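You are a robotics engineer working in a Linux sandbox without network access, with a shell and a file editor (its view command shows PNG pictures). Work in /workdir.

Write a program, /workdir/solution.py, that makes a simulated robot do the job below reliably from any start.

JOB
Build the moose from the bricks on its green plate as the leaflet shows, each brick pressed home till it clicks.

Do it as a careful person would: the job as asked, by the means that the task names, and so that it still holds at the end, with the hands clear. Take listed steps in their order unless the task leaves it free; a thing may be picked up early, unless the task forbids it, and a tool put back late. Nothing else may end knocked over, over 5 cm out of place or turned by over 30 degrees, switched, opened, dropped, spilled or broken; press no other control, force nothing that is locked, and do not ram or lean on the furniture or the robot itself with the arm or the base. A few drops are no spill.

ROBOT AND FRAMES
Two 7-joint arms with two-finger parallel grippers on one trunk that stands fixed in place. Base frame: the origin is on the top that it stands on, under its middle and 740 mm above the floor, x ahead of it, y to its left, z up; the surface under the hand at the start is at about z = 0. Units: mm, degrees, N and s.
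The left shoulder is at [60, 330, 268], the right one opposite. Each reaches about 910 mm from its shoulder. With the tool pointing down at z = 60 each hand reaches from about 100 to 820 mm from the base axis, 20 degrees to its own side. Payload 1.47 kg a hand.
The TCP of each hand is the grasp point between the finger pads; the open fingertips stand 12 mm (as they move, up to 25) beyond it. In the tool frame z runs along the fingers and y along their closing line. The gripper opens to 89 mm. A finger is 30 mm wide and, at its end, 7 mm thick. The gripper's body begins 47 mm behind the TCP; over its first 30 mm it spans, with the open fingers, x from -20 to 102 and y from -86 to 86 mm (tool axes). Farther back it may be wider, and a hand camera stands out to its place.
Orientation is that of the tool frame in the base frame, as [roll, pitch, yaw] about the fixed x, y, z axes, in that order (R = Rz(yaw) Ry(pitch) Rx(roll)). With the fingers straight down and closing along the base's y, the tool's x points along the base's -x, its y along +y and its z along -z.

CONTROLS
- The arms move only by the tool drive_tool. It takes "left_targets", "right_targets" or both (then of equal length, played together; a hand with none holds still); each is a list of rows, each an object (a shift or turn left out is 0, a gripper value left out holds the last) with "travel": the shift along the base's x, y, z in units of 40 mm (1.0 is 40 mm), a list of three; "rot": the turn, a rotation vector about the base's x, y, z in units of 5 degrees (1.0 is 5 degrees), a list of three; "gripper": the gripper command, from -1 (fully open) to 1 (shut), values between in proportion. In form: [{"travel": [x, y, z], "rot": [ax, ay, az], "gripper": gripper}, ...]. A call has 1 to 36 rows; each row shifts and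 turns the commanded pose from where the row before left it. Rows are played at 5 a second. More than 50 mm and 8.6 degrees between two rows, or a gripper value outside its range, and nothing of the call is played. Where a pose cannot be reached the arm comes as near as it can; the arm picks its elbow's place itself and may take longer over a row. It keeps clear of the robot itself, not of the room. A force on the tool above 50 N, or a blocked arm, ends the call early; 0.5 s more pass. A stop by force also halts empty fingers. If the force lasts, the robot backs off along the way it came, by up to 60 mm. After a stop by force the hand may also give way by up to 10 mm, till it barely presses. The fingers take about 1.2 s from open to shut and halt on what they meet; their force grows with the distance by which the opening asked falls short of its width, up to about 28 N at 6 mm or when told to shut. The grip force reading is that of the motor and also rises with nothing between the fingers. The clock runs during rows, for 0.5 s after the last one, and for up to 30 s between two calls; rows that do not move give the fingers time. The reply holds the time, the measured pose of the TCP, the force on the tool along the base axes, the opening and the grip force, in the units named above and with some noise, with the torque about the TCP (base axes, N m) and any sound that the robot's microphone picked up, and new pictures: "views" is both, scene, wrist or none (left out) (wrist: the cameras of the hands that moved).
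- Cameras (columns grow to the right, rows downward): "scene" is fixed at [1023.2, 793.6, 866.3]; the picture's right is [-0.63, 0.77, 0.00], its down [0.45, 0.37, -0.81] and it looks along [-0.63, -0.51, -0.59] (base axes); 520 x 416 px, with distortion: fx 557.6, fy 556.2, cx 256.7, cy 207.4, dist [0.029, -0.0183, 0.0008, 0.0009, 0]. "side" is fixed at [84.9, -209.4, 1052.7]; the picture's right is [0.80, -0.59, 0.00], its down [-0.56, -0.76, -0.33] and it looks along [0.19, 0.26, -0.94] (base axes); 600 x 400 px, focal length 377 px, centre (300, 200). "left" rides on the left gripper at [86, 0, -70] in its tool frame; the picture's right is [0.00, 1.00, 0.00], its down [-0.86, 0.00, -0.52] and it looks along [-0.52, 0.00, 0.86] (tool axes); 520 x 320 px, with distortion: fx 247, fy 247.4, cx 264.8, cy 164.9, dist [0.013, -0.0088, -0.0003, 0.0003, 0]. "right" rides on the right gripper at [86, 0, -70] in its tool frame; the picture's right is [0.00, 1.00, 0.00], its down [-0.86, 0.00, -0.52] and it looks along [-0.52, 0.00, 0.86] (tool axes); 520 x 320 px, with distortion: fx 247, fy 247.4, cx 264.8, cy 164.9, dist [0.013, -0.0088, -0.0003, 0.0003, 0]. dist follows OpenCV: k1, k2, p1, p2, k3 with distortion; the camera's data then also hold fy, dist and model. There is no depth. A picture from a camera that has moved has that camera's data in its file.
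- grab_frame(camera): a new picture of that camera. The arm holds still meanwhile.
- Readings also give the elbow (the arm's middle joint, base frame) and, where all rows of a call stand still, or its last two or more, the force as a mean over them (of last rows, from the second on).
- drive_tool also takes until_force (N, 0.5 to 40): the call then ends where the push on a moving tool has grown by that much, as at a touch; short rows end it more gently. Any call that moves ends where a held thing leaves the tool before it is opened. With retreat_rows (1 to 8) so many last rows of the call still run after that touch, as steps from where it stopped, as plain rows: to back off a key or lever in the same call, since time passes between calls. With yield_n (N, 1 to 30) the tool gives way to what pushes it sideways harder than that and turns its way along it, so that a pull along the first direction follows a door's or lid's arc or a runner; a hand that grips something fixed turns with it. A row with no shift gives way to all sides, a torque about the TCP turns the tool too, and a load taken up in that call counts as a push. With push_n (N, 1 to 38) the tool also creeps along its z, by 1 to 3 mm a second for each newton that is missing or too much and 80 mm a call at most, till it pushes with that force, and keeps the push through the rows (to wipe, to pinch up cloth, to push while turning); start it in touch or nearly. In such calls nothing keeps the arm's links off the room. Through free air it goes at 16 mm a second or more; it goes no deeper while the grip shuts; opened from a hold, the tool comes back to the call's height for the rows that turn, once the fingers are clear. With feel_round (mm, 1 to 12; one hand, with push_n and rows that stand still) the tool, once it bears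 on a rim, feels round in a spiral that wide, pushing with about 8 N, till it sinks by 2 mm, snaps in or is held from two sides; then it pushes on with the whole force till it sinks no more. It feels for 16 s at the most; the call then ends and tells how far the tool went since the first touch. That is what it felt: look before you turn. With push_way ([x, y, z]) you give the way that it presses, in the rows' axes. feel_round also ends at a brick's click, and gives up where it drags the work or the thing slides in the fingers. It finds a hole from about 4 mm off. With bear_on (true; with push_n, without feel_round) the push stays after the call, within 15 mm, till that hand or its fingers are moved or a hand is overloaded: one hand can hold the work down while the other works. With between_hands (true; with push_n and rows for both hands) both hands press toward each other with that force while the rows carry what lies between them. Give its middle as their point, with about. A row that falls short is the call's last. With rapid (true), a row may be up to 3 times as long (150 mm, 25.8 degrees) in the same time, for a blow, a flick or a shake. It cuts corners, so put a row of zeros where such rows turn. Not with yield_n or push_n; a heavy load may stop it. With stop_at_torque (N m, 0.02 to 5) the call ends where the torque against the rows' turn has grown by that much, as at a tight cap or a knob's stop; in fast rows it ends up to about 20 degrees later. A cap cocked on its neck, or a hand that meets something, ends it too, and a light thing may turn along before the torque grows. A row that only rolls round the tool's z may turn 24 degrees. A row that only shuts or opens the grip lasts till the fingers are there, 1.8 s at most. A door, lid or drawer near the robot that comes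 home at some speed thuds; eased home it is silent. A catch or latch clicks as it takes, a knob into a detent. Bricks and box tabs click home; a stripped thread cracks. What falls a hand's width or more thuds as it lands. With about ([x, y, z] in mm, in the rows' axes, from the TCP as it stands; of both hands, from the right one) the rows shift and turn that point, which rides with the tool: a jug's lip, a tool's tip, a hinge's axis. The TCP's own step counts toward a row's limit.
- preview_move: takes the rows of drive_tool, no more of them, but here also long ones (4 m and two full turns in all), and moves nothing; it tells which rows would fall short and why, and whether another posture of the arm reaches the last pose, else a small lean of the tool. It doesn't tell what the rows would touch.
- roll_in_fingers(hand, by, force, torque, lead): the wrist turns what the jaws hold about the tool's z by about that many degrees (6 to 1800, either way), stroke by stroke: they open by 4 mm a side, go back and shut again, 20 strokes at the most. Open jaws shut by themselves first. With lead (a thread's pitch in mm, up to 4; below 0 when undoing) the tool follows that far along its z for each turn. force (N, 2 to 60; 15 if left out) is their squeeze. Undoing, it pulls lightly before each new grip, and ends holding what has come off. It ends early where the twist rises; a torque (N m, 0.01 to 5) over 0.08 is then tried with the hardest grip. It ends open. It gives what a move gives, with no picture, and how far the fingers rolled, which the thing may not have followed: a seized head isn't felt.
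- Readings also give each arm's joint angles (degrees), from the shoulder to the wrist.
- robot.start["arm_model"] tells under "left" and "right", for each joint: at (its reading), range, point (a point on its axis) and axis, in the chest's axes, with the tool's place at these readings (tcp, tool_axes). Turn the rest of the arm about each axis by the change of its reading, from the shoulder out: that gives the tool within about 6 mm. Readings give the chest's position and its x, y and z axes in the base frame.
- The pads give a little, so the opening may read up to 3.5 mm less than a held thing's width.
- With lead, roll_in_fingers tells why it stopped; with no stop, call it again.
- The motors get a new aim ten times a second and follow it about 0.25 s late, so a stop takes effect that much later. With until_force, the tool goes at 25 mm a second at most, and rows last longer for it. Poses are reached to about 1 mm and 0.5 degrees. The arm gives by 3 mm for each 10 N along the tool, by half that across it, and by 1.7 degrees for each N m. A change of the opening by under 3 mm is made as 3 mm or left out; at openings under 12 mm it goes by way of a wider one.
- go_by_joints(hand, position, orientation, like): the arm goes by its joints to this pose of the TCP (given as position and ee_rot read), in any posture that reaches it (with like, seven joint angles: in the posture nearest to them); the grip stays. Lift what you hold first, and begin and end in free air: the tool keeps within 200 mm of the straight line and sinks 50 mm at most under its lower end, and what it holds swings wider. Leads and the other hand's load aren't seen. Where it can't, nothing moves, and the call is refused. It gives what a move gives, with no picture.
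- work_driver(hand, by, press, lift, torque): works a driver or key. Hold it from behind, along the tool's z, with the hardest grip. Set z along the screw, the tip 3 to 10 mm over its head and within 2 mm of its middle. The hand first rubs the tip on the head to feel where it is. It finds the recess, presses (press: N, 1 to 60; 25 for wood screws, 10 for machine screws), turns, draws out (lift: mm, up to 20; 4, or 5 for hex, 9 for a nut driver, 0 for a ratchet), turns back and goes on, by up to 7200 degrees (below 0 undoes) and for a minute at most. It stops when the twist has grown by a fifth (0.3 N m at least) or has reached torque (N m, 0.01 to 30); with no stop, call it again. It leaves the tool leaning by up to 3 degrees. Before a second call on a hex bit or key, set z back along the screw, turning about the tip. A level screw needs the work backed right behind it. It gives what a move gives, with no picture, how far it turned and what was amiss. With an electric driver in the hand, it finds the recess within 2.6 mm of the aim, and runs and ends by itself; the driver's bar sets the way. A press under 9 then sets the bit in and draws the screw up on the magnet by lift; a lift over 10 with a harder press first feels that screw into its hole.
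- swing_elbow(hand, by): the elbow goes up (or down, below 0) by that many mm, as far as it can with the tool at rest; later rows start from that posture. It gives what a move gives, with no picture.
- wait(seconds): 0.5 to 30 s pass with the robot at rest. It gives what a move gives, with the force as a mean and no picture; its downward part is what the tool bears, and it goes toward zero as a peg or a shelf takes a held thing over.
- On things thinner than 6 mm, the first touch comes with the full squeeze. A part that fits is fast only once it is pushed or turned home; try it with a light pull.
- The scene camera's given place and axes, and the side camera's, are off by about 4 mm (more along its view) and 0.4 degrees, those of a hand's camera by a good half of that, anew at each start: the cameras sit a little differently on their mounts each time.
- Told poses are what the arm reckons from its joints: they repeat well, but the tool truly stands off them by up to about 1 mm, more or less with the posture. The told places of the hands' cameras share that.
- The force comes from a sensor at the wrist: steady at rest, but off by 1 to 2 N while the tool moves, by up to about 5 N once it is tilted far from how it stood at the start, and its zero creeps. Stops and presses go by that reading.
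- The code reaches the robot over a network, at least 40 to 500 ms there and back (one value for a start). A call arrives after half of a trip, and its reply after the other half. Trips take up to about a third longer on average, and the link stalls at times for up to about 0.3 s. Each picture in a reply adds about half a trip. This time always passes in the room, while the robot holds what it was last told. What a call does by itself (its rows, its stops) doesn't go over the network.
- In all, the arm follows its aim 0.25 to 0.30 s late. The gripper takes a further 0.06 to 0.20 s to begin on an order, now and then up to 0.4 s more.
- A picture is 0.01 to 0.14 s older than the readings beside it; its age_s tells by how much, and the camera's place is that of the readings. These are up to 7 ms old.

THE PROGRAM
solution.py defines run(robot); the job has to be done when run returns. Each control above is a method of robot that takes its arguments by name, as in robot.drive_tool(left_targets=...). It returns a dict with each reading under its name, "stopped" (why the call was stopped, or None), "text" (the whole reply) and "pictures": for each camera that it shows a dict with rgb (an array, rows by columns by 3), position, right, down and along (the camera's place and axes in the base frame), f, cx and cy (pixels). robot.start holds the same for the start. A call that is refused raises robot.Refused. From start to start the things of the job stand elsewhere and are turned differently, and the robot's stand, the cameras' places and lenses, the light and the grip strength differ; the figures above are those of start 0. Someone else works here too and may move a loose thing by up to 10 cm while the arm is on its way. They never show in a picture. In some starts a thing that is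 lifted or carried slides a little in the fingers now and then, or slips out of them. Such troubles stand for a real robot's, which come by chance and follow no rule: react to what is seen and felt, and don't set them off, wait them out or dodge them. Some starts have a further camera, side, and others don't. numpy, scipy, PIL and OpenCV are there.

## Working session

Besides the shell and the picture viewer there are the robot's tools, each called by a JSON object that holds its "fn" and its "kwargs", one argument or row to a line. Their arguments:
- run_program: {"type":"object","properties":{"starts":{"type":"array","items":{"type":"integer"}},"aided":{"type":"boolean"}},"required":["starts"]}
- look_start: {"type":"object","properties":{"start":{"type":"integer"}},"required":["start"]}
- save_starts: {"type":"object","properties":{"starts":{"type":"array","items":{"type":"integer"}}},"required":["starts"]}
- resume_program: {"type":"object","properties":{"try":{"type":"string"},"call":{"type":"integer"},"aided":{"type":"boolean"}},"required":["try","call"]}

Start 0 reads:
clock: 0.0
left_position: [351.5, 172.2, 345.7]
left_ee_rot: [180.0, 0.1, 180.0]
left_contact_force: [0.0, 0.0, 0.0]
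left_torque: [0.0, 0.0, 0.0]
left_grip_width: 88.7
left_gripper_force: 0.0
left_joint angles: [59.2, -31.5, -22.4, 124.1, -11.7, 85.5, -139.2]
left_elbow: [20.0, 436.1, 542.9]
right_position: [481.6, -112.8, 260.3]
right_ee_rot: [-180.0, 0.0, 180.0]
right_contact_force: [0.0, 0.0, 0.0]
right_torque: [0.0, 0.0, 0.0]
right_grip_width: 88.7
right_gripper_force: 0.2
right_joint angles: [22.3, -0.2, 4.9, 111.8, 0.0, 68.5, -152.7]
right_elbow: [106.0, -306.0, 561.1]
chest position: [-0.2, -0.1, 267.8]
chest axes: [[1.0, 0.0, 0.0], [0.0, 1.0, 0.0], [0.0, 0.0, 1.0]]
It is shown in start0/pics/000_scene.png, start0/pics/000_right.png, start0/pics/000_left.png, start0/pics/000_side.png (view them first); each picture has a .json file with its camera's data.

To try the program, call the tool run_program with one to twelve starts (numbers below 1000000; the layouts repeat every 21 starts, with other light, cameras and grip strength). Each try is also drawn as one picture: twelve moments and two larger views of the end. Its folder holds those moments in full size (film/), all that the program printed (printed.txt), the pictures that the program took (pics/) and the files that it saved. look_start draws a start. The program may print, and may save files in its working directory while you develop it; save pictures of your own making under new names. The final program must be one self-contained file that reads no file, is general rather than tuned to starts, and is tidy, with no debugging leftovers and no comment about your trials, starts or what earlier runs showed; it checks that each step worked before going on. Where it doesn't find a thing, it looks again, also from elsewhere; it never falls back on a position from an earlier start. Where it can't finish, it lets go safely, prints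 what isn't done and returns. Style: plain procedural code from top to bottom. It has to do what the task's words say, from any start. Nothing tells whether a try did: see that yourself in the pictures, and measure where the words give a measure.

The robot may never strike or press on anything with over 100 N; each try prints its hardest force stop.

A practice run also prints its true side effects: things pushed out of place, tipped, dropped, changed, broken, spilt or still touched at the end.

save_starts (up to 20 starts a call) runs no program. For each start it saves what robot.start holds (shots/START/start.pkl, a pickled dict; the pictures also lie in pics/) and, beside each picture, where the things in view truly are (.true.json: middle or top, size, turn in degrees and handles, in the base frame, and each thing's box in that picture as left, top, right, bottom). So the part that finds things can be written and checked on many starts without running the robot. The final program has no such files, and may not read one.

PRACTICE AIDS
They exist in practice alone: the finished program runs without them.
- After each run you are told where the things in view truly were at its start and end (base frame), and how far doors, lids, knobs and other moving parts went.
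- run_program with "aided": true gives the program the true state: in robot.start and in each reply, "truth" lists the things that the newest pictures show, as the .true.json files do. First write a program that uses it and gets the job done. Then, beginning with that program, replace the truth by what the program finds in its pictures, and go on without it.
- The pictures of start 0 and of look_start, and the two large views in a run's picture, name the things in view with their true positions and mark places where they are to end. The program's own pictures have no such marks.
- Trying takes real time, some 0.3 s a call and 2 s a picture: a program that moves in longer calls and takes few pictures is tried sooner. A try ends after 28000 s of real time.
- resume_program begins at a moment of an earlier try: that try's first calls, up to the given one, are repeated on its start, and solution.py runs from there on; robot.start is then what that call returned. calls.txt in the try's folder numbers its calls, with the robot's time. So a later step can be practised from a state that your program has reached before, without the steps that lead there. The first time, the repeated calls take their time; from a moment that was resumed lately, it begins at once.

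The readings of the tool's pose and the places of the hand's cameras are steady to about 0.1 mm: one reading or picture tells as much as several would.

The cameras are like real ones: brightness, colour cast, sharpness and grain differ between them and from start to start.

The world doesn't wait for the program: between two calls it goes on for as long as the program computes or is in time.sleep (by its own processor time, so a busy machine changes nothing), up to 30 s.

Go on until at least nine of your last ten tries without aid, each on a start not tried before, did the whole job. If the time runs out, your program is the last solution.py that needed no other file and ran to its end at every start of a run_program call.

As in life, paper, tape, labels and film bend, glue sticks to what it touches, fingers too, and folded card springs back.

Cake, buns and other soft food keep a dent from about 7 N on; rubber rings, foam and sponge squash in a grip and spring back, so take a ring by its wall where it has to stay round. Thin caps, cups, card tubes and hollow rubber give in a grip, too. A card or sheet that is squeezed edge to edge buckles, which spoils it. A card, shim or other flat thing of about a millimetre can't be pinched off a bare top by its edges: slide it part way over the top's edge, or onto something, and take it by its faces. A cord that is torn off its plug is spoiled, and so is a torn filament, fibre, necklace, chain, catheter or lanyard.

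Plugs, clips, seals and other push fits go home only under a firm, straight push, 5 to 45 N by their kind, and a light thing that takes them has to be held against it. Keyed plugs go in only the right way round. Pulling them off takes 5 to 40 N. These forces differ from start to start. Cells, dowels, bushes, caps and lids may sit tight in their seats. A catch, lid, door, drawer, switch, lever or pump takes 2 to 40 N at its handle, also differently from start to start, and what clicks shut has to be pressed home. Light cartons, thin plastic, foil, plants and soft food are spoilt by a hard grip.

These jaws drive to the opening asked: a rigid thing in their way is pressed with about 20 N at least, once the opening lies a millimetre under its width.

```bash
cd /workdir; ls -laR . | head -50; cat start0/pics/*.json; nproc; free -g; python3 -c "import cv2, scipy, numpy, sys; print(cv2.__version__, scipy.__version__, numpy.__version__, sys.version)"
```

```text
.:
total 16
drwxr-xr-x  4 agent agent 4096 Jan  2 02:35 .
drwxr-xr-x 22 root  root  4096 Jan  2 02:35 ..
drwxr-xr-x  2 agent agent 4096 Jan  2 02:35 pics
drwxr-xr-x  3 agent agent 4096 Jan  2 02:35 start0

./pics:
total 8
drwxr-xr-x 2 agent agent 4096 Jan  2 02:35 .
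drwxr-xr-x 4 agent agent 4096 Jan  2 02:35 ..

./start0:
total 12
drwxr-xr-x 3 agent agent 4096 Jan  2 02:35 .
drwxr-xr-x 4 agent agent 4096 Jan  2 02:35 ..
drwxr-xr-x 2 agent agent 4096 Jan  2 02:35 pics

./start0/pics:
total 1240
drwxr-xr-x 2 agent agent   4096 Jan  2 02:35 .
drwxr-xr-x 3 agent agent   4096 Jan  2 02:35 ..
-rw-r--r-- 1 agent agent    267 Jan  1  1970 000_left.json
-rw-r--r-- 1 agent agent 259683 Jan  1  1970 000_left.png
-rw-r--r-- 1 agent agent    271 Jan  1  1970 000_right.json
-rw-r--r-- 1 agent agent 219008 Jan  1  1970 000_right.png
-rw-r--r-- 1 agent agent    272 Jan  1  1970 000_scene.json
-rw-r--r-- 1 agent agent 342821 Jan  1  1970 000_scene.png
-rw-r--r-- 1 agent agent    196 Jan  1  1970 000_side.json
-rw-r--r-- 1 agent agent 417410 Jan  1  1970 000_side.png
{"position": [266.9, 172.3, 416.5], "right": [-0.0003, 1.0, 0.0004], "down": [0.8555, 0.0, 0.5178], "along": [0.5178, 0.0006, -0.8555], "f": 247.0, "cx": 264.8, "cy": 164.9, "fy": 247.4, "dist": [0.013, -0.0088, -0.0003, 0.0003, 0], "model": "radial", "age_s": 0.041}{"position": [395.6, -113.2, 330.6], "right": [0.0012, 1.0, -0.0006], "down": [0.8571, -0.0007, 0.515], "along": [0.515, -0.0011, -0.8571], "f": 247.0, "cx": 264.8, "cy": 164.9, "fy": 247.4, "dist": [0.013, -0.0088, -0.0003, 0.0003, 0], "model": "radial", "age_s": 0.032}{"position": [1023.2, 793.6, 866.3], "right": [-0.6346, 0.7728, 0.0], "down": [0.4529, 0.372, -0.8102], "along": [-0.6262, -0.5142, -0.5861], "f": 557.6, "cx": 256.7, "cy": 207.4, "fy": 556.2, "dist": [0.029, -0.0183, 0.0008, 0.0009, 0], "model": "radial", "age_s": 0.024}{"position": [84.9, -209.4, 1052.7], "right": [0.8045, -0.5939, 0.0], "down": [-0.5611, -0.7601, -0.3279], "along": [0.1947, 0.2638, -0.9447], "f": 376.9, "cx": 300.0, "cy": 200.0, "age_s": 0.048}2
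               total        used        free      shared  buff/cache   available
Mem:               3           0           3           0           0           3
Swap:              0           0           0
4.12.0 1.16.1 2.3.5 3.13.15 (main, Aug  5 2026, 12:25:43) [GCC 15.3.0]
```

View /workdir/start0/pics/000_scene.png

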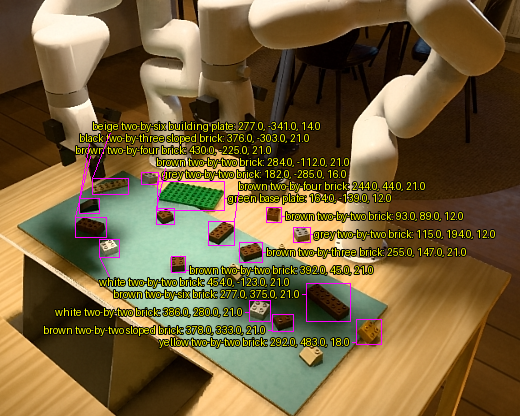

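View /workdir/start0/pics/000_right.png

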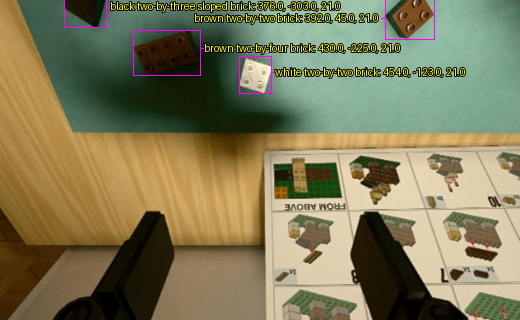

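View /workdir/start0/pics/000_left.png

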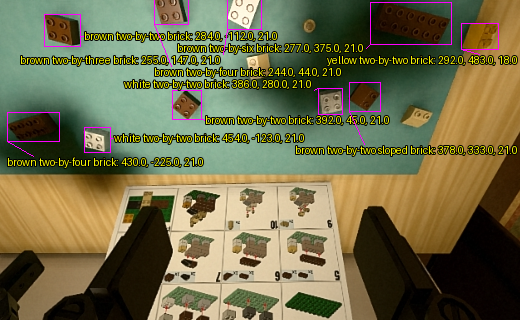

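View /workdir/start0/pics/000_side.png

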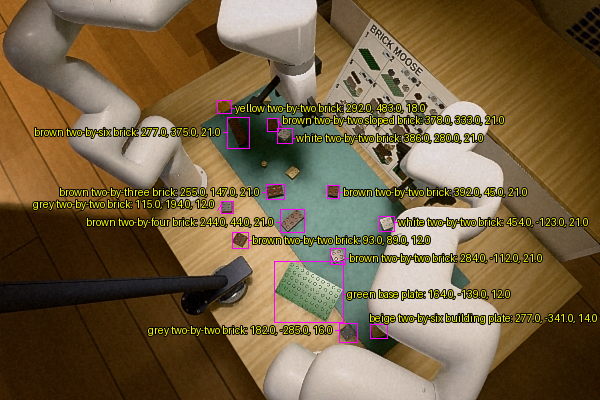

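{"fn": "save_starts", "kwargs": {
  "starts": [0,1,2,3,4,5,6,7,8,9,10,11,12,13,14,15,16,17,18,19]
}}

```text
shots/0: start.pkl, pics/000_scene.true.json, pics/000_right.true.json, pics/000_left.true.json, pics/000_side.true.json
shots/1: start.pkl, pics/000_scene.true.json, pics/000_right.true.json, pics/000_left.true.json, pics/000_side.true.json
shots/2: start.pkl, pics/000_scene.true.json, pics/000_right.true.json, pics/000_left.true.json, pics/000_side.true.json
shots/3: start.pkl, pics/000_scene.true.json, pics/000_right.true.json, pics/000_left.true.json, pics/000_side.true.json
shots/4: start.pkl, pics/000_scene.true.json, pics/000_right.true.json, pics/000_left.true.json, pics/000_side.true.json
shots/5: start.pkl, pics/000_scene.true.json, pics/000_right.true.json, pics/000_left.true.json, pics/000_side.true.json
shots/6: start.pkl, pics/000_scene.true.json, pics/000_right.true.json, pics/000_left.true.json, pics/000_side.true.json
shots/7: start.pkl, pics/000_scene.true.json, pics/000_right.true.json, pics/000_left.true.json, pics/000_side.true.json
shots/8: start.pkl, pics/000_scene.true.json, pics/000_right.true.json, pics/000_left.true.json, pics/000_side.true.json
shots/9: start.pkl, pics/000_scene.true.json, pics/000_right.true.json, pics/000_left.true.json, pics/000_side.true.json
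shots/10: start.pkl, pics/000_scene.true.json, pics/000_right.true.json, pics/000_left.true.json, pics/000_side.true.json
shots/11: start.pkl, pics/000_scene.true.json, pics/000_right.true.json, pics/000_left.true.json, pics/000_side.true.json
shots/12: start.pkl, pics/000_scene.true.json, pics/000_right.true.json, pics/000_left.true.json, pics/000_side.true.json
shots/13: start.pkl, pics/000_scene.true.json, pics/000_right.true.json, pics/000_left.true.json, pics/000_side.true.json
shots/14: start.pkl, pics/000_scene.true.json, pics/000_right.true.json, pics/000_left.true.json, pics/000_side.true.json
shots/15: start.pkl, pics/000_scene.true.json, pics/000_right.true.json, pics/000_left.true.json, pics/000_side.true.json
shots/16: start.pkl, pics/000_scene.true.json, pics/000_right.true.json, pics/000_left.true.json, pics/000_side.true.json
shots/17: start.pkl, pics/000_scene.true.json, pics/000_right.true.json, pics/000_left.true.json, pics/000_side.true.json
shots/18: start.pkl, pics/000_scene.true.json, pics/000_right.true.json, pics/000_left.true.json, pics/000_side.true.json
shots/19: start.pkl, pics/000_scene.true.json, pics/000_right.true.json, pics/000_left.true.json, pics/000_side.true.json
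```

{"fn": "save_starts", "kwargs": {
  "starts": [20,21,22,23,24,25,26,27,28,29,30,31,32,33,34,35,36,37,38,39]
}}

```text
shots/20: start.pkl, pics/000_scene.true.json, pics/000_right.true.json, pics/000_left.true.json, pics/000_side.true.json
shots/21: start.pkl, pics/000_scene.true.json, pics/000_right.true.json, pics/000_left.true.json, pics/000_side.true.json
shots/22: start.pkl, pics/000_scene.true.json, pics/000_right.true.json, pics/000_left.true.json, pics/000_side.true.json
shots/23: start.pkl, pics/000_scene.true.json, pics/000_right.true.json, pics/000_left.true.json, pics/000_side.true.json
shots/24: start.pkl, pics/000_scene.true.json, pics/000_right.true.json, pics/000_left.true.json, pics/000_side.true.json
shots/25: start.pkl, pics/000_scene.true.json, pics/000_right.true.json, pics/000_left.true.json, pics/000_side.true.json
shots/26: start.pkl, pics/000_scene.true.json, pics/000_right.true.json, pics/000_left.true.json, pics/000_side.true.json
shots/27: start.pkl, pics/000_scene.true.json, pics/000_right.true.json, pics/000_left.true.json, pics/000_side.true.json
shots/28: start.pkl, pics/000_scene.true.json, pics/000_right.true.json, pics/000_left.true.json, pics/000_side.true.json
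shots/29: start.pkl, pics/000_scene.true.json, pics/000_right.true.json, pics/000_left.true.json, pics/000_side.true.json
shots/30: start.pkl, pics/000_scene.true.json, pics/000_right.true.json, pics/000_left.true.json, pics/000_side.true.json
shots/31: start.pkl, pics/000_scene.true.json, pics/000_right.true.json, pics/000_left.true.json, pics/000_side.true.json
shots/32: start.pkl, pics/000_scene.true.json, pics/000_right.true.json, pics/000_left.true.json, pics/000_side.true.json
shots/33: start.pkl, pics/000_scene.true.json, pics/000_right.true.json, pics/000_left.true.json, pics/000_side.true.json
shots/34: start.pkl, pics/000_scene.true.json, pics/000_right.true.json, pics/000_left.true.json, pics/000_side.true.json
shots/35: start.pkl, pics/000_scene.true.json, pics/000_right.true.json, pics/000_left.true.json, pics/000_side.true.json
shots/36: start.pkl, pics/000_scene.true.json, pics/000_right.true.json, pics/000_left.true.json, pics/000_side.true.json
shots/37: start.pkl, pics/000_scene.true.json, pics/000_right.true.json, pics/000_left.true.json, pics/000_side.true.json
shots/38: start.pkl, pics/000_scene.true.json, pics/000_right.true.json, pics/000_left.true.json, pics/000_side.true.json
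shots/39: start.pkl, pics/000_scene.true.json, pics/000_right.true.json, pics/000_left.true.json, pics/000_side.true.json
```

```bash
cd /workdir; ls shots/0 shots/0/pics; cat shots/0/pics/000_scene.true.json; echo; python3 -c "
import pickle
d=pickle.load(open('shots/0/start.pkl','rb'))
for k,v in d.items():
    if k=='pictures':
        for c,p in v.items(): print(c,{a:(b if a!='rgb' else b.shape) for a,b in p.items()})
    else: print(k,':',v)
"
```

```text
shots/0:
pics
start.pkl

shots/0/pics:
000_left.json
000_left.png
000_left.true.json
000_right.json
000_right.png
000_right.true.json
000_scene.json
000_scene.png
000_scene.true.json
000_side.json
000_side.png
000_side.true.json
{"time_s": 0.0, "things": [{"name": "green base plate", "centre": [164.0, -139.0, 12.0], "size": [160.0, 96.0, 11.0], "yaw": 114.0, "tilt": 5, "foot_top_z": [0.0, 23.0], "box": [157, 181, 224, 210]}, {"name": "grey two-by-two brick", "centre": [115.0, 194.0, 12.0], "size": [32.0, 32.0, 23.0], "yaw": -123.0, "tilt": 0, "foot_top_z": [0.0, 23.0], "box": [293, 227, 310, 242]}, {"name": "grey two-by-two brick", "centre": [182.0, -285.0, 16.0], "size": [32.0, 32.0, 23.0], "yaw": 92.0, "tilt": 20, "foot_top_z": [0.0, 33.0], "box": [141, 172, 158, 184]}, {"name": "white two-by-two brick", "centre": [454.0, -123.0, 21.0], "size": [32.0, 32.0, 23.0], "yaw": -107.0, "tilt": 0, "foot_top_z": [9.0, 32.0], "box": [99, 239, 119, 257]}, {"name": "brown two-by-two brick", "centre": [392.0, 45.0, 21.0], "size": [32.0, 32.0, 23.0], "yaw": -43.0, "tilt": 0, "foot_top_z": [9.0, 32.0], "box": [171, 256, 185, 272]}, {"name": "brown two-by-two brick", "centre": [284.0, -112.0, 21.0], "size": [32.0, 32.0, 23.0], "yaw": 165.0, "tilt": 0, "foot_top_z": [9.0, 32.0], "box": [156, 208, 174, 224]}, {"name": "white two-by-two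 brick", "centre": [386.0, 280.0, 21.0], "size": [32.0, 32.0, 23.0], "yaw": -167.0, "tilt": 0, "foot_top_z": [9.0, 32.0], "box": [249, 300, 270, 321]}, {"name": "brown two-by-six brick", "centre": [277.0, 375.0, 21.0], "size": [96.0, 32.0, 23.0], "yaw": 78.0, "tilt": 0, "foot_top_z": [9.0, 32.0], "box": [306, 283, 350, 321]}, {"name": "yellow two-by-two brick", "centre": [292.0, 483.0, 18.0], "size": [32.0, 32.0, 23.0], "yaw": 90.0, "tilt": 29, "foot_top_z": [0.0, 36.0], "box": [356, 319, 381, 344]}, {"name": "brown two-by-three brick", "centre": [255.0, 147.0, 21.0], "size": [48.0, 32.0, 23.0], "yaw": -25.0, "tilt": 0, "foot_top_z": [9.0, 32.0], "box": [239, 242, 262, 262]}, {"name": "brown two-by-four brick", "centre": [244.0, 44.0, 21.0], "size": [64.0, 32.0, 23.0], "yaw": 6.0, "tilt": 0, "foot_top_z": [9.0, 32.0], "box": [208, 221, 234, 245]}, {"name": "brown two-by-two sloped brick", "centre": [378.0, 333.0, 21.0], "size": [32.0, 32.0, 23.0], "yaw": -118.0, "tilt": 0, "foot_top_z": [9.0, 32.0], "box": [272, 314, 293, 331]}, {"name": "brown two-by-four brick", "centre": [430.0, -225.0, 21.0], "size": [64.0, 32.0, 23.0], "yaw": -75.0, "tilt": 0, "foot_top_z": [9.0, 32.0], "box": [75, 217, 106, 237]}, {"name": "brown two-by-two brick", "centre": [93.0, 89.0, 12.0], "size": [32.0, 32.0, 23.0], "yaw": -154.0, "tilt": 0, "foot_top_z": [0.0, 23.0], "box": [266, 207, 281, 222]}, {"name": "black two-by-three sloped brick", "centre": [376.0, -303.0, 21.0], "size": [48.0, 32.0, 23.0], "yaw": -34.0, "tilt": 0, "foot_top_z": [9.0, 32.0], "box": [79, 198, 99, 213]}, {"name": "beige two-by-six building plate", "centre": [277.0, -341.0, 14.0], "size": [96.0, 32.0, 11.0], "yaw": -25.0, "tilt": 0, "foot_top_z": [9.0, 20.0], "box": [92, 178, 128, 194]}]}
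stopped : None
text : clock: 0.0
left_position: [351.5, 172.2, 345.7]
left_ee_rot: [180.0, 0.1, 180.0]
left_contact_force: [0.0, 0.0, 0.0]
left_torque: [0.0, 0.0, 0.0]
left_grip_width: 88.7
left_gripper_force: 0.0
left_joint angles: [59.2, -31.5, -22.4, 124.1, -11.7, 85.5, -139.2]
left_elbow: [20.0, 436.1, 542.9]
right_position: [481.6, -112.8, 260.3]
right_ee_rot: [-180.0, 0.0, 180.0]
right_contact_force: [0.0, 0.0, 0.0]
right_torque: [0.0, 0.0, 0.0]
right_grip_width: 88.7
right_gripper_force: 0.2
right_joint angles: [22.3, -0.2, 4.9, 111.8, 0.0, 68.5, -152.7]
right_elbow: [106.0, -306.0, 561.1]
chest position: [-0.2, -0.1, 267.8]
chest axes: [[1.0, 0.0, 0.0], [0.0, 1.0, 0.0], [0.0, 0.0, 1.0]]
clock : 0.0
left_position : [351.5, 172.2, 345.7]
left_ee_rot : [180.0, 0.1, 180.0]
left_contact_force : [0.0, 0.0, 0.0]
left_torque : [0.0, 0.0, 0.0]
left_grip_width : 88.7
left_gripper_force : 0.0
left_joint angles : [59.2, -31.5, -22.4, 124.1, -11.7, 85.5, -139.2]
left_elbow : [20.0, 436.1, 542.9]
right_position : [481.6, -112.8, 260.3]
right_ee_rot : [-180.0, 0.0, 180.0]
right_contact_force : [0.0, 0.0, 0.0]
right_torque : [0.0, 0.0, 0.0]
right_grip_width : 88.7
right_gripper_force : 0.2
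right_joint angles : [22.3, -0.2, 4.9, 111.8, 0.0, 68.5, -152.7]
right_elbow : [106.0, -306.0, 561.1]
chest position : [-0.2, -0.1, 267.8]
chest axes : [[1.0, 0.0, 0.0], [0.0, 1.0, 0.0], [0.0, 0.0, 1.0]]
scene {'position': array([1023.2,  793.6,  866.3]), 'right': array([-0.6346,  0.7728,  0.    ]), 'down': array([ 0.4529,  0.372 , -0.8102]), 'along': array([-0.6262, -0.5142, -0.5861]), 'f': 557.6, 'cx': 256.7, 'cy': 207.4, 'fy': 556.2, 'dist': array([ 0.029 , -0.0183,  0.0008,  0.0009,  0.    ]), 'model': 'radial', 'age_s': 0.024, 'rgb': (416, 520, 3)}
right {'position': array([ 395.6, -113.2,  330.6]), 'right': array([ 1.2e-03,  1.0e+00, -6.0e-04]), 'down': array([ 8.571e-01, -7.000e-04,  5.150e-01]), 'along': array([ 0.515 , -0.0011, -0.8571]), 'f': 247.0, 'cx': 264.8, 'cy': 164.9, 'fy': 247.4, 'dist': array([ 0.013 , -0.0088, -0.0003,  0.0003,  0.    ]), 'model': 'radial', 'age_s': 0.032, 'rgb': (320, 520, 3)}
left {'position': array([266.9, 172.3, 416.5]), 'right': array([-3.e-04,  1.e+00,  4.e-04]), 'down': array([0.8555, 0.    , 0.5178]), 'along': array([ 5.178e-01,  6.000e-04, -8.555e-01]), 'f': 247.0, 'cx': 264.8, 'cy': 164.9, 'fy': 247.4, 'dist': array([ 0.013 , -0.0088, -0.0003,  0.0003,  0.    ]), 'model': 'radial', 'age_s': 0.041, 'rgb': (320, 520, 3)}
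side {'position': array([  84.9, -209.4, 1052.7]), 'right': array([ 0.8045, -0.5939,  0.    ]), 'down': array([-0.5611, -0.7601, -0.3279]), 'along': array([ 0.1947,  0.2638, -0.9447]), 'f': 376.9, 'cx': 300.0, 'cy': 200.0, 'age_s': 0.048, 'rgb': (400, 600, 3)}
arm_model : {'left': {'at': [59.18, -31.53, -22.42, 124.08, -11.66, 85.48, -139.24], 'range': [[-175.0, 175.0], [-116.0, 118.0], [-175.0, 175.0], [-3.0, 181.0], [-175.0, 175.0], [-95.0, 178.0], [-175.0, 175.0]], 'point': [[60.0, 330.0, 0.0], [60.0, 330.0, 0.0], [-18.5, 461.6, 249.8], [19.9, 436.3, 275.2], [293.3, 221.5, 324.4], [293.3, 221.5, 324.4], [351.1, 172.0, 227.6]], 'axis': [[0.0, 0.0, -1.0], [0.8588, 0.5124, 0.0], [0.268, -0.4491, -0.8523], [0.6273, 0.7528, -0.1994], [-0.7558, 0.6503, 0.0771], [0.6523, 0.7579, 0.0021], [-0.0026, -0.0005, 1.0]], 'slides': [False, False, False, False, False, False, False], 'tcp': [351.5, 172.1, 77.8], 'tool_axes': [[-1.0, -0.0008, -0.0026], [-0.0008, 1.0, 0.0005], [0.0026, 0.0005, -1.0]]}, 'right': {'at': [22.35, -0.17, 4.89, 111.76, 0.02, 68.47, -152.73], 'range': [[-175.0, 175.0], [-116.0, 118.0], [-175.0, 175.0], [-3.0, 181.0], [-175.0, 175.0], [-95.0, 178.0], [-175.0, 175.0]], 'point': [[60.0, -330.0, 0.0], [60.0, -330.0, 0.0], [59.2, -330.3, 293.0], [105.9, -306.3, 293.2], [414.4, -147.5, 239.3], [414.4, -147.5, 239.3], [481.9, -112.7, 142.2]], 'axis': [[0.0, 0.0, 1.0], [-0.3802, 0.9249, 0.0], [-0.0028, -0.0012, 1.0], [-0.4577, 0.8891, -0.0003], [0.8268, 0.4256, -0.3679], [-0.4576, 0.8891, 0.0001], [-0.0008, -0.0003, -1.0]], 'slides': [False, False, False, False, False, False, False], 'tcp': [481.7, -112.8, -7.6], 'tool_axes': [[-1.0, 0.0007, 0.0008], [0.0007, 1.0, -0.0003], [-0.0008, -0.0003, -1.0]]}}
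```

```bash
cd /workdir; mkdir -p w; cat > w/lst.py <<'E'
import json,glob,sys,pickle
for s in map(int,sys.argv[1:]):
    th={}
    for f in glob.glob(f'shots/{s}/pics/*.true.json'):
        for t in json.load(open(f))['things']:
            th[(t['name'],tuple(t['centre']))]=t
    d=pickle.load(open(f'shots/{s}/start.pkl','rb'))
    print('== start',s, d['left_position'],d['right_position'],d['chest position'],list(d['pictures']))
    for k,t in sorted(th.items()):
        print('  ',t['name'],t['centre'],t['size'],t['yaw'],'tilt',t['tilt'],t['foot_top_z'],{a:b for a,b in t.items() if a not in('name','centre','size','yaw','tilt','foot_top_z','box')} or '')
E
python3 w/lst.py 0 1 2 3 4 21
python3 - <<'E'
from PIL import Image
import numpy as np
for s in [0,1]:
    ims=[Image.open(f'/workdir/shots/{s}/pics/000_{c}.png') for c in ['scene','side','left','right']]
    W=Image.new('RGB',(1120*1,740))
    W.paste(ims[0],(0,0));W.paste(ims[1],(520,0));W.paste(ims[2],(0,416));W.paste(ims[3],(520,416))
    W=W.resize((1680,1110),Image.LANCZOS);W.save(f'/workdir/w/m{s}.png')
E
```

```text
== start 0 [351.5, 172.2, 345.7] [481.6, -112.8, 260.3] [-0.2, -0.1, 267.8] ['scene', 'right', 'left', 'side']
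   beige two-by-six building plate [277.0, -341.0, 14.0] [96.0, 32.0, 11.0] -25.0 tilt 0 [9.0, 20.0] 
   black two-by-three sloped brick [376.0, -303.0, 21.0] [48.0, 32.0, 23.0] -34.0 tilt 0 [9.0, 32.0] 
   brown two-by-four brick [244.0, 44.0, 21.0] [64.0, 32.0, 23.0] 6.0 tilt 0 [9.0, 32.0] 
   brown two-by-four brick [430.0, -225.0, 21.0] [64.0, 32.0, 23.0] -75.0 tilt 0 [9.0, 32.0] 
   brown two-by-six brick [277.0, 375.0, 21.0] [96.0, 32.0, 23.0] 78.0 tilt 0 [9.0, 32.0] 
   brown two-by-three brick [255.0, 147.0, 21.0] [48.0, 32.0, 23.0] -25.0 tilt 0 [9.0, 32.0] 
   brown two-by-two brick [93.0, 89.0, 12.0] [32.0, 32.0, 23.0] -154.0 tilt 0 [0.0, 23.0] 
   brown two-by-two brick [284.0, -112.0, 21.0] [32.0, 32.0, 23.0] 165.0 tilt 0 [9.0, 32.0] 
   brown two-by-two brick [392.0, 45.0, 21.0] [32.0, 32.0, 23.0] -43.0 tilt 0 [9.0, 32.0] 
   brown two-by-two sloped brick [378.0, 333.0, 21.0] [32.0, 32.0, 23.0] -118.0 tilt 0 [9.0, 32.0] 
   green base plate [164.0, -139.0, 12.0] [160.0, 96.0, 11.0] 114.0 tilt 5 [0.0, 23.0] 
   grey two-by-two brick [115.0, 194.0, 12.0] [32.0, 32.0, 23.0] -123.0 tilt 0 [0.0, 23.0] 
   grey two-by-two brick [182.0, -285.0, 16.0] [32.0, 32.0, 23.0] 92.0 tilt 20 [0.0, 33.0] 
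   white two-by-two brick [386.0, 280.0, 21.0] [32.0, 32.0, 23.0] -167.0 tilt 0 [9.0, 32.0] 
   white two-by-two brick [454.0, -123.0, 21.0] [32.0, 32.0, 23.0] -107.0 tilt 0 [9.0, 32.0] 
   yellow two-by-two brick [292.0, 483.0, 18.0] [32.0, 32.0, 23.0] 90.0 tilt 29 [0.0, 36.0] 
== start 1 [387.7, 54.3, 291.7] [248.7, -683.3, 280.1] [0.1, -0.1, 268.0] ['scene', 'right', 'left', 'side']
   beige two-by-six building plate [212.0, -508.0, 14.0] [96.0, 32.0, 11.0] -58.0 tilt 0 [9.0, 20.0] 
   black two-by-three sloped brick [313.0, -524.0, 21.0] [48.0, 32.0, 23.0] -124.0 tilt 0 [9.0, 32.0] 
   brown two-by-four brick [-14.0, -211.0, 12.0] [64.0, 32.0, 23.0] -87.0 tilt 0 [0.0, 23.0] 
   brown two-by-four brick [340.0, -372.0, 21.0] [64.0, 32.0, 23.0] 150.0 tilt 0 [9.0, 32.0] 
   brown two-by-six brick [221.0, 155.0, 21.0] [96.0, 32.0, 23.0] -159.0 tilt 0 [9.0, 32.0] 
   brown two-by-three brick [136.0, 197.0, 17.0] [48.0, 32.0, 23.0] 93.0 tilt 21 [0.0, 33.0] 
   brown two-by-two brick [164.0, -400.0, 21.0] [32.0, 32.0, 23.0] -169.0 tilt 0 [9.0, 32.0] 
   brown two-by-two brick [242.0, 7.0, 21.0] [32.0, 32.0, 23.0] -38.0 tilt 0 [9.0, 32.0] 
   brown two-by-two brick [361.0, 37.0, 21.0] [32.0, 32.0, 23.0] -26.0 tilt 0 [9.0, 32.0] 
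   brown two-by-two sloped brick [361.0, 185.0, 21.0] [32.0, 32.0, 23.0] 54.0 tilt 0 [9.0, 32.0] 
   green base plate [298.0, -123.0, 14.0] [160.0, 96.0, 11.0] 91.0 tilt 0 [9.0, 20.0] 
   grey two-by-two brick [90.0, -233.0, 12.0] [32.0, 32.0, 23.0] 123.0 tilt 0 [0.0, 23.0] 
   grey two-by-two brick [177.0, -73.0, 21.0] [32.0, 32.0, 23.0] 151.0 tilt 0 [9.0, 32.0] 
   white two-by-two brick [352.0, 124.0, 21.0] [32.0, 32.0, 23.0] -2.0 tilt 0 [9.0, 32.0] 
   white two-by-two brick [374.0, -299.0, 21.0] [32.0, 32.0, 23.0] -4.0 tilt 0 [9.0, 32.0] 
   yellow two-by-two brick [32.0, 121.0, 12.0] [32.0, 32.0, 23.0] -68.0 tilt 0 [0.0, 23.0] 
== start 2 [382.7, 82.5, 319.1] [364.0, -286.5, 313.7] [0.2, -0.1, 267.9] ['scene', 'right', 'left', 'side']
   beige two-by-six building plate [237.0, -350.0, 14.0] [96.0, 32.0, 11.0] 102.0 tilt 0 [9.0, 20.0] 
   black two-by-three sloped brick [372.0, -423.0, 21.0] [48.0, 32.0, 23.0] 169.0 tilt 0 [9.0, 32.0] 
   brown two-by-four brick [160.0, -73.0, 12.0] [64.0, 32.0, 23.0] -107.0 tilt 0 [0.0, 23.0] 
   brown two-by-four brick [378.0, -251.0, 21.0] [64.0, 32.0, 23.0] -69.0 tilt 0 [9.0, 32.0] 
   brown two-by-six brick [328.0, 310.0, 21.0] [96.0, 32.0, 23.0] 48.0 tilt 0 [9.0, 32.0] 
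   brown two-by-three brick [313.0, 425.0, 18.0] [48.0, 32.0, 23.0] 72.0 tilt 13 [0.0, 35.0] 
   brown two-by-two brick [209.0, -236.0, 21.0] [32.0, 32.0, 23.0] -130.0 tilt 0 [9.0, 32.0] 
   brown two-by-two brick [233.0, 359.0, 21.0] [32.0, 32.0, 23.0] 61.0 tilt 0 [9.0, 32.0] 
   brown two-by-two brick [400.0, -130.0, 21.0] [32.0, 32.0, 23.0] 115.0 tilt 0 [9.0, 32.0] 
   brown two-by-two sloped brick [403.0, 307.0, 21.0] [32.0, 32.0, 23.0] 101.0 tilt 0 [9.0, 32.0] 
   green base plate [302.0, 25.0, 14.0] [160.0, 96.0, 11.0] 93.0 tilt 0 [9.0, 20.0] 
   grey two-by-two brick [78.0, 169.0, 12.0] [32.0, 32.0, 23.0] 41.0 tilt 0 [0.0, 23.0] 
   grey two-by-two brick [256.0, -126.0, 21.0] [32.0, 32.0, 23.0] -10.0 tilt 0 [9.0, 32.0] 
   white two-by-two brick [455.0, 324.0, 21.0] [32.0, 32.0, 23.0] 4.0 tilt 0 [9.0, 32.0] 
   white two-by-two brick [459.0, -75.0, 21.0] [32.0, 32.0, 23.0] -116.0 tilt 0 [9.0, 32.0] 
   yellow two-by-two brick [207.0, 4.0, 21.0] [32.0, 32.0, 23.0] -3.0 tilt 0 [9.0, 32.0] 
== start 3 [402.4, 477.4, 293.0] [461.9, -29.4, 278.4] [0.2, -0.1, 268.0] ['scene', 'right', 'left', 'side']
   beige two-by-six building plate [335.0, -262.0, 14.0] [96.0, 32.0, 11.0] -179.0 tilt 0 [9.0, 20.0] 
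   black two-by-three sloped brick [451.0, -187.0, 21.0] [48.0, 32.0, 23.0] 100.0 tilt 0 [9.0, 32.0] 
   brown two-by-four brick [153.0, 16.0, 12.0] [64.0, 32.0, 23.0] -31.0 tilt 0 [0.0, 23.0] 
   brown two-by-four brick [395.0, -106.0, 21.0] [64.0, 32.0, 23.0] 29.0 tilt 0 [9.0, 32.0] 
   brown two-by-six brick [291.0, 426.0, 21.0] [96.0, 32.0, 23.0] 59.0 tilt 0 [9.0, 32.0] 
   brown two-by-three brick [344.0, 333.0, 21.0] [48.0, 32.0, 23.0] -11.0 tilt 0 [9.0, 32.0] 
   brown two-by-two brick [187.0, 202.0, 17.0] [32.0, 32.0, 23.0] -122.0 tilt 17 [0.0, 35.0] 
   brown two-by-two brick [256.0, 129.0, 21.0] [32.0, 32.0, 23.0] 170.0 tilt 0 [9.0, 32.0] 
   brown two-by-two brick [452.0, 27.0, 21.0] [32.0, 32.0, 23.0] -52.0 tilt 0 [9.0, 32.0] 
   brown two-by-two sloped brick [384.0, 557.0, 21.0] [32.0, 32.0, 23.0] 64.0 tilt 0 [9.0, 32.0] 
   green base plate [348.0, 127.0, 14.0] [160.0, 96.0, 11.0] 91.0 tilt 0 [9.0, 20.0] 
   grey two-by-two brick [115.0, 142.0, 12.0] [32.0, 32.0, 23.0] -136.0 tilt 0 [0.0, 23.0] 
   grey two-by-two brick [187.0, 520.0, 17.0] [32.0, 32.0, 23.0] -178.0 tilt 21 [0.0, 33.0] 
   white two-by-two brick [359.0, -34.0, 21.0] [32.0, 32.0, 23.0] -77.0 tilt 0 [9.0, 32.0] 
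   white two-by-two brick [440.0, 523.0, 21.0] [32.0, 32.0, 23.0] 93.0 tilt 0 [9.0, 32.0] 
   yellow two-by-two brick [214.0, 407.0, 21.0] [32.0, 32.0, 23.0] 91.0 tilt 0 [9.0, 32.0] 
== start 4 [424.6, 184.4, 257.0] [450.4, -108.7, 281.9] [0.0, -0.0, 267.9] ['scene', 'right', 'left', 'side']
   beige two-by-six building plate [300.0, -381.0, 14.0] [96.0, 32.0, 11.0] 105.0 tilt 0 [9.0, 20.0] 
   black two-by-three sloped brick [376.0, -310.0, 21.0] [48.0, 32.0, 23.0] -78.0 tilt 0 [9.0, 32.0] 
   brown two-by-four brick [135.0, -203.0, 12.0] [64.0, 32.0, 23.0] -94.0 tilt 0 [0.0, 23.0] 
   brown two-by-four brick [405.0, -208.0, 21.0] [64.0, 32.0, 23.0] -144.0 tilt 0 [9.0, 32.0] 
   brown two-by-six brick [296.0, 374.0, 21.0] [96.0, 32.0, 23.0] -89.0 tilt 0 [9.0, 32.0] 
   brown two-by-three brick [226.0, 206.0, 21.0] [48.0, 32.0, 23.0] 162.0 tilt 0 [9.0, 32.0] 
   brown two-by-two brick [139.0, 200.0, 12.0] [32.0, 32.0, 23.0] 39.0 tilt 0 [0.0, 23.0] 
   brown two-by-two brick [145.0, -45.0, 12.0] [32.0, 32.0, 23.0] -127.0 tilt 0 [0.0, 23.0] 
   brown two-by-two brick [357.0, 213.0, 21.0] [32.0, 32.0, 23.0] -90.0 tilt 0 [9.0, 32.0] 
   brown two-by-two sloped brick [357.0, 338.0, 21.0] [32.0, 32.0, 23.0] -175.0 tilt 0 [9.0, 32.0] 
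   green base plate [318.0, 68.0, 14.0] [160.0, 96.0, 11.0] 169.0 tilt 0 [9.0, 20.0] 
   grey two-by-two brick [92.0, 63.0, 12.0] [32.0, 32.0, 23.0] -124.0 tilt 0 [0.0, 23.0] 
   grey two-by-two brick [163.0, 142.0, 12.0] [32.0, 32.0, 23.0] 98.0 tilt 0 [0.0, 23.0] 
   white two-by-two brick [408.0, -107.0, 21.0] [32.0, 32.0, 23.0] 45.0 tilt 0 [9.0, 32.0] 
   white two-by-two brick [435.0, 402.0, 21.0] [32.0, 32.0, 23.0] 35.0 tilt 0 [9.0, 32.0] 
   yellow two-by-two brick [226.0, 347.0, 21.0] [32.0, 32.0, 23.0] 35.0 tilt 0 [9.0, 32.0] 
== start 21 [409.3, 215.0, 300.5] [372.3, -121.6, 324.1] [-0.2, -0.0, 268.1] ['scene', 'right', 'left', 'side']
   beige two-by-six building plate [277.0, -341.0, 14.0] [96.0, 32.0, 11.0] -25.0 tilt 0 [9.0, 20.0] 
   black two-by-three sloped brick [376.0, -303.0, 21.0] [48.0, 32.0, 23.0] -34.0 tilt 0 [9.0, 32.0] 
   brown two-by-four brick [244.0, 44.0, 21.0] [64.0, 32.0, 23.0] 6.0 tilt 0 [9.0, 32.0] 
   brown two-by-four brick [430.0, -225.0, 21.0] [64.0, 32.0, 23.0] -75.0 tilt 0 [9.0, 32.0] 
   brown two-by-six brick [277.0, 375.0, 21.0] [96.0, 32.0, 23.0] 78.0 tilt 0 [9.0, 32.0] 
   brown two-by-three brick [255.0, 147.0, 21.0] [48.0, 32.0, 23.0] -25.0 tilt 0 [9.0, 32.0] 
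   brown two-by-two brick [93.0, 89.0, 12.0] [32.0, 32.0, 23.0] -154.0 tilt 0 [0.0, 23.0] 
   brown two-by-two brick [284.0, -112.0, 21.0] [32.0, 32.0, 23.0] 165.0 tilt 0 [9.0, 32.0] 
   brown two-by-two brick [392.0, 45.0, 21.0] [32.0, 32.0, 23.0] -43.0 tilt 0 [9.0, 32.0] 
   brown two-by-two sloped brick [378.0, 333.0, 21.0] [32.0, 32.0, 23.0] -118.0 tilt 0 [9.0, 32.0] 
   green base plate [164.0, -139.0, 12.0] [160.0, 96.0, 11.0] 114.0 tilt 5 [0.0, 23.0] 
   grey two-by-two brick [115.0, 194.0, 12.0] [32.0, 32.0, 23.0] -123.0 tilt 0 [0.0, 23.0] 
   grey two-by-two brick [182.0, -285.0, 16.0] [32.0, 32.0, 23.0] 92.0 tilt 20 [0.0, 33.0] 
   white two-by-two brick [386.0, 280.0, 21.0] [32.0, 32.0, 23.0] -167.0 tilt 0 [9.0, 32.0] 
   white two-by-two brick [454.0, -123.0, 21.0] [32.0, 32.0, 23.0] -107.0 tilt 0 [9.0, 32.0] 
   yellow two-by-two brick [292.0, 483.0, 18.0] [32.0, 32.0, 23.0] 90.0 tilt 29 [0.0, 36.0] 
```

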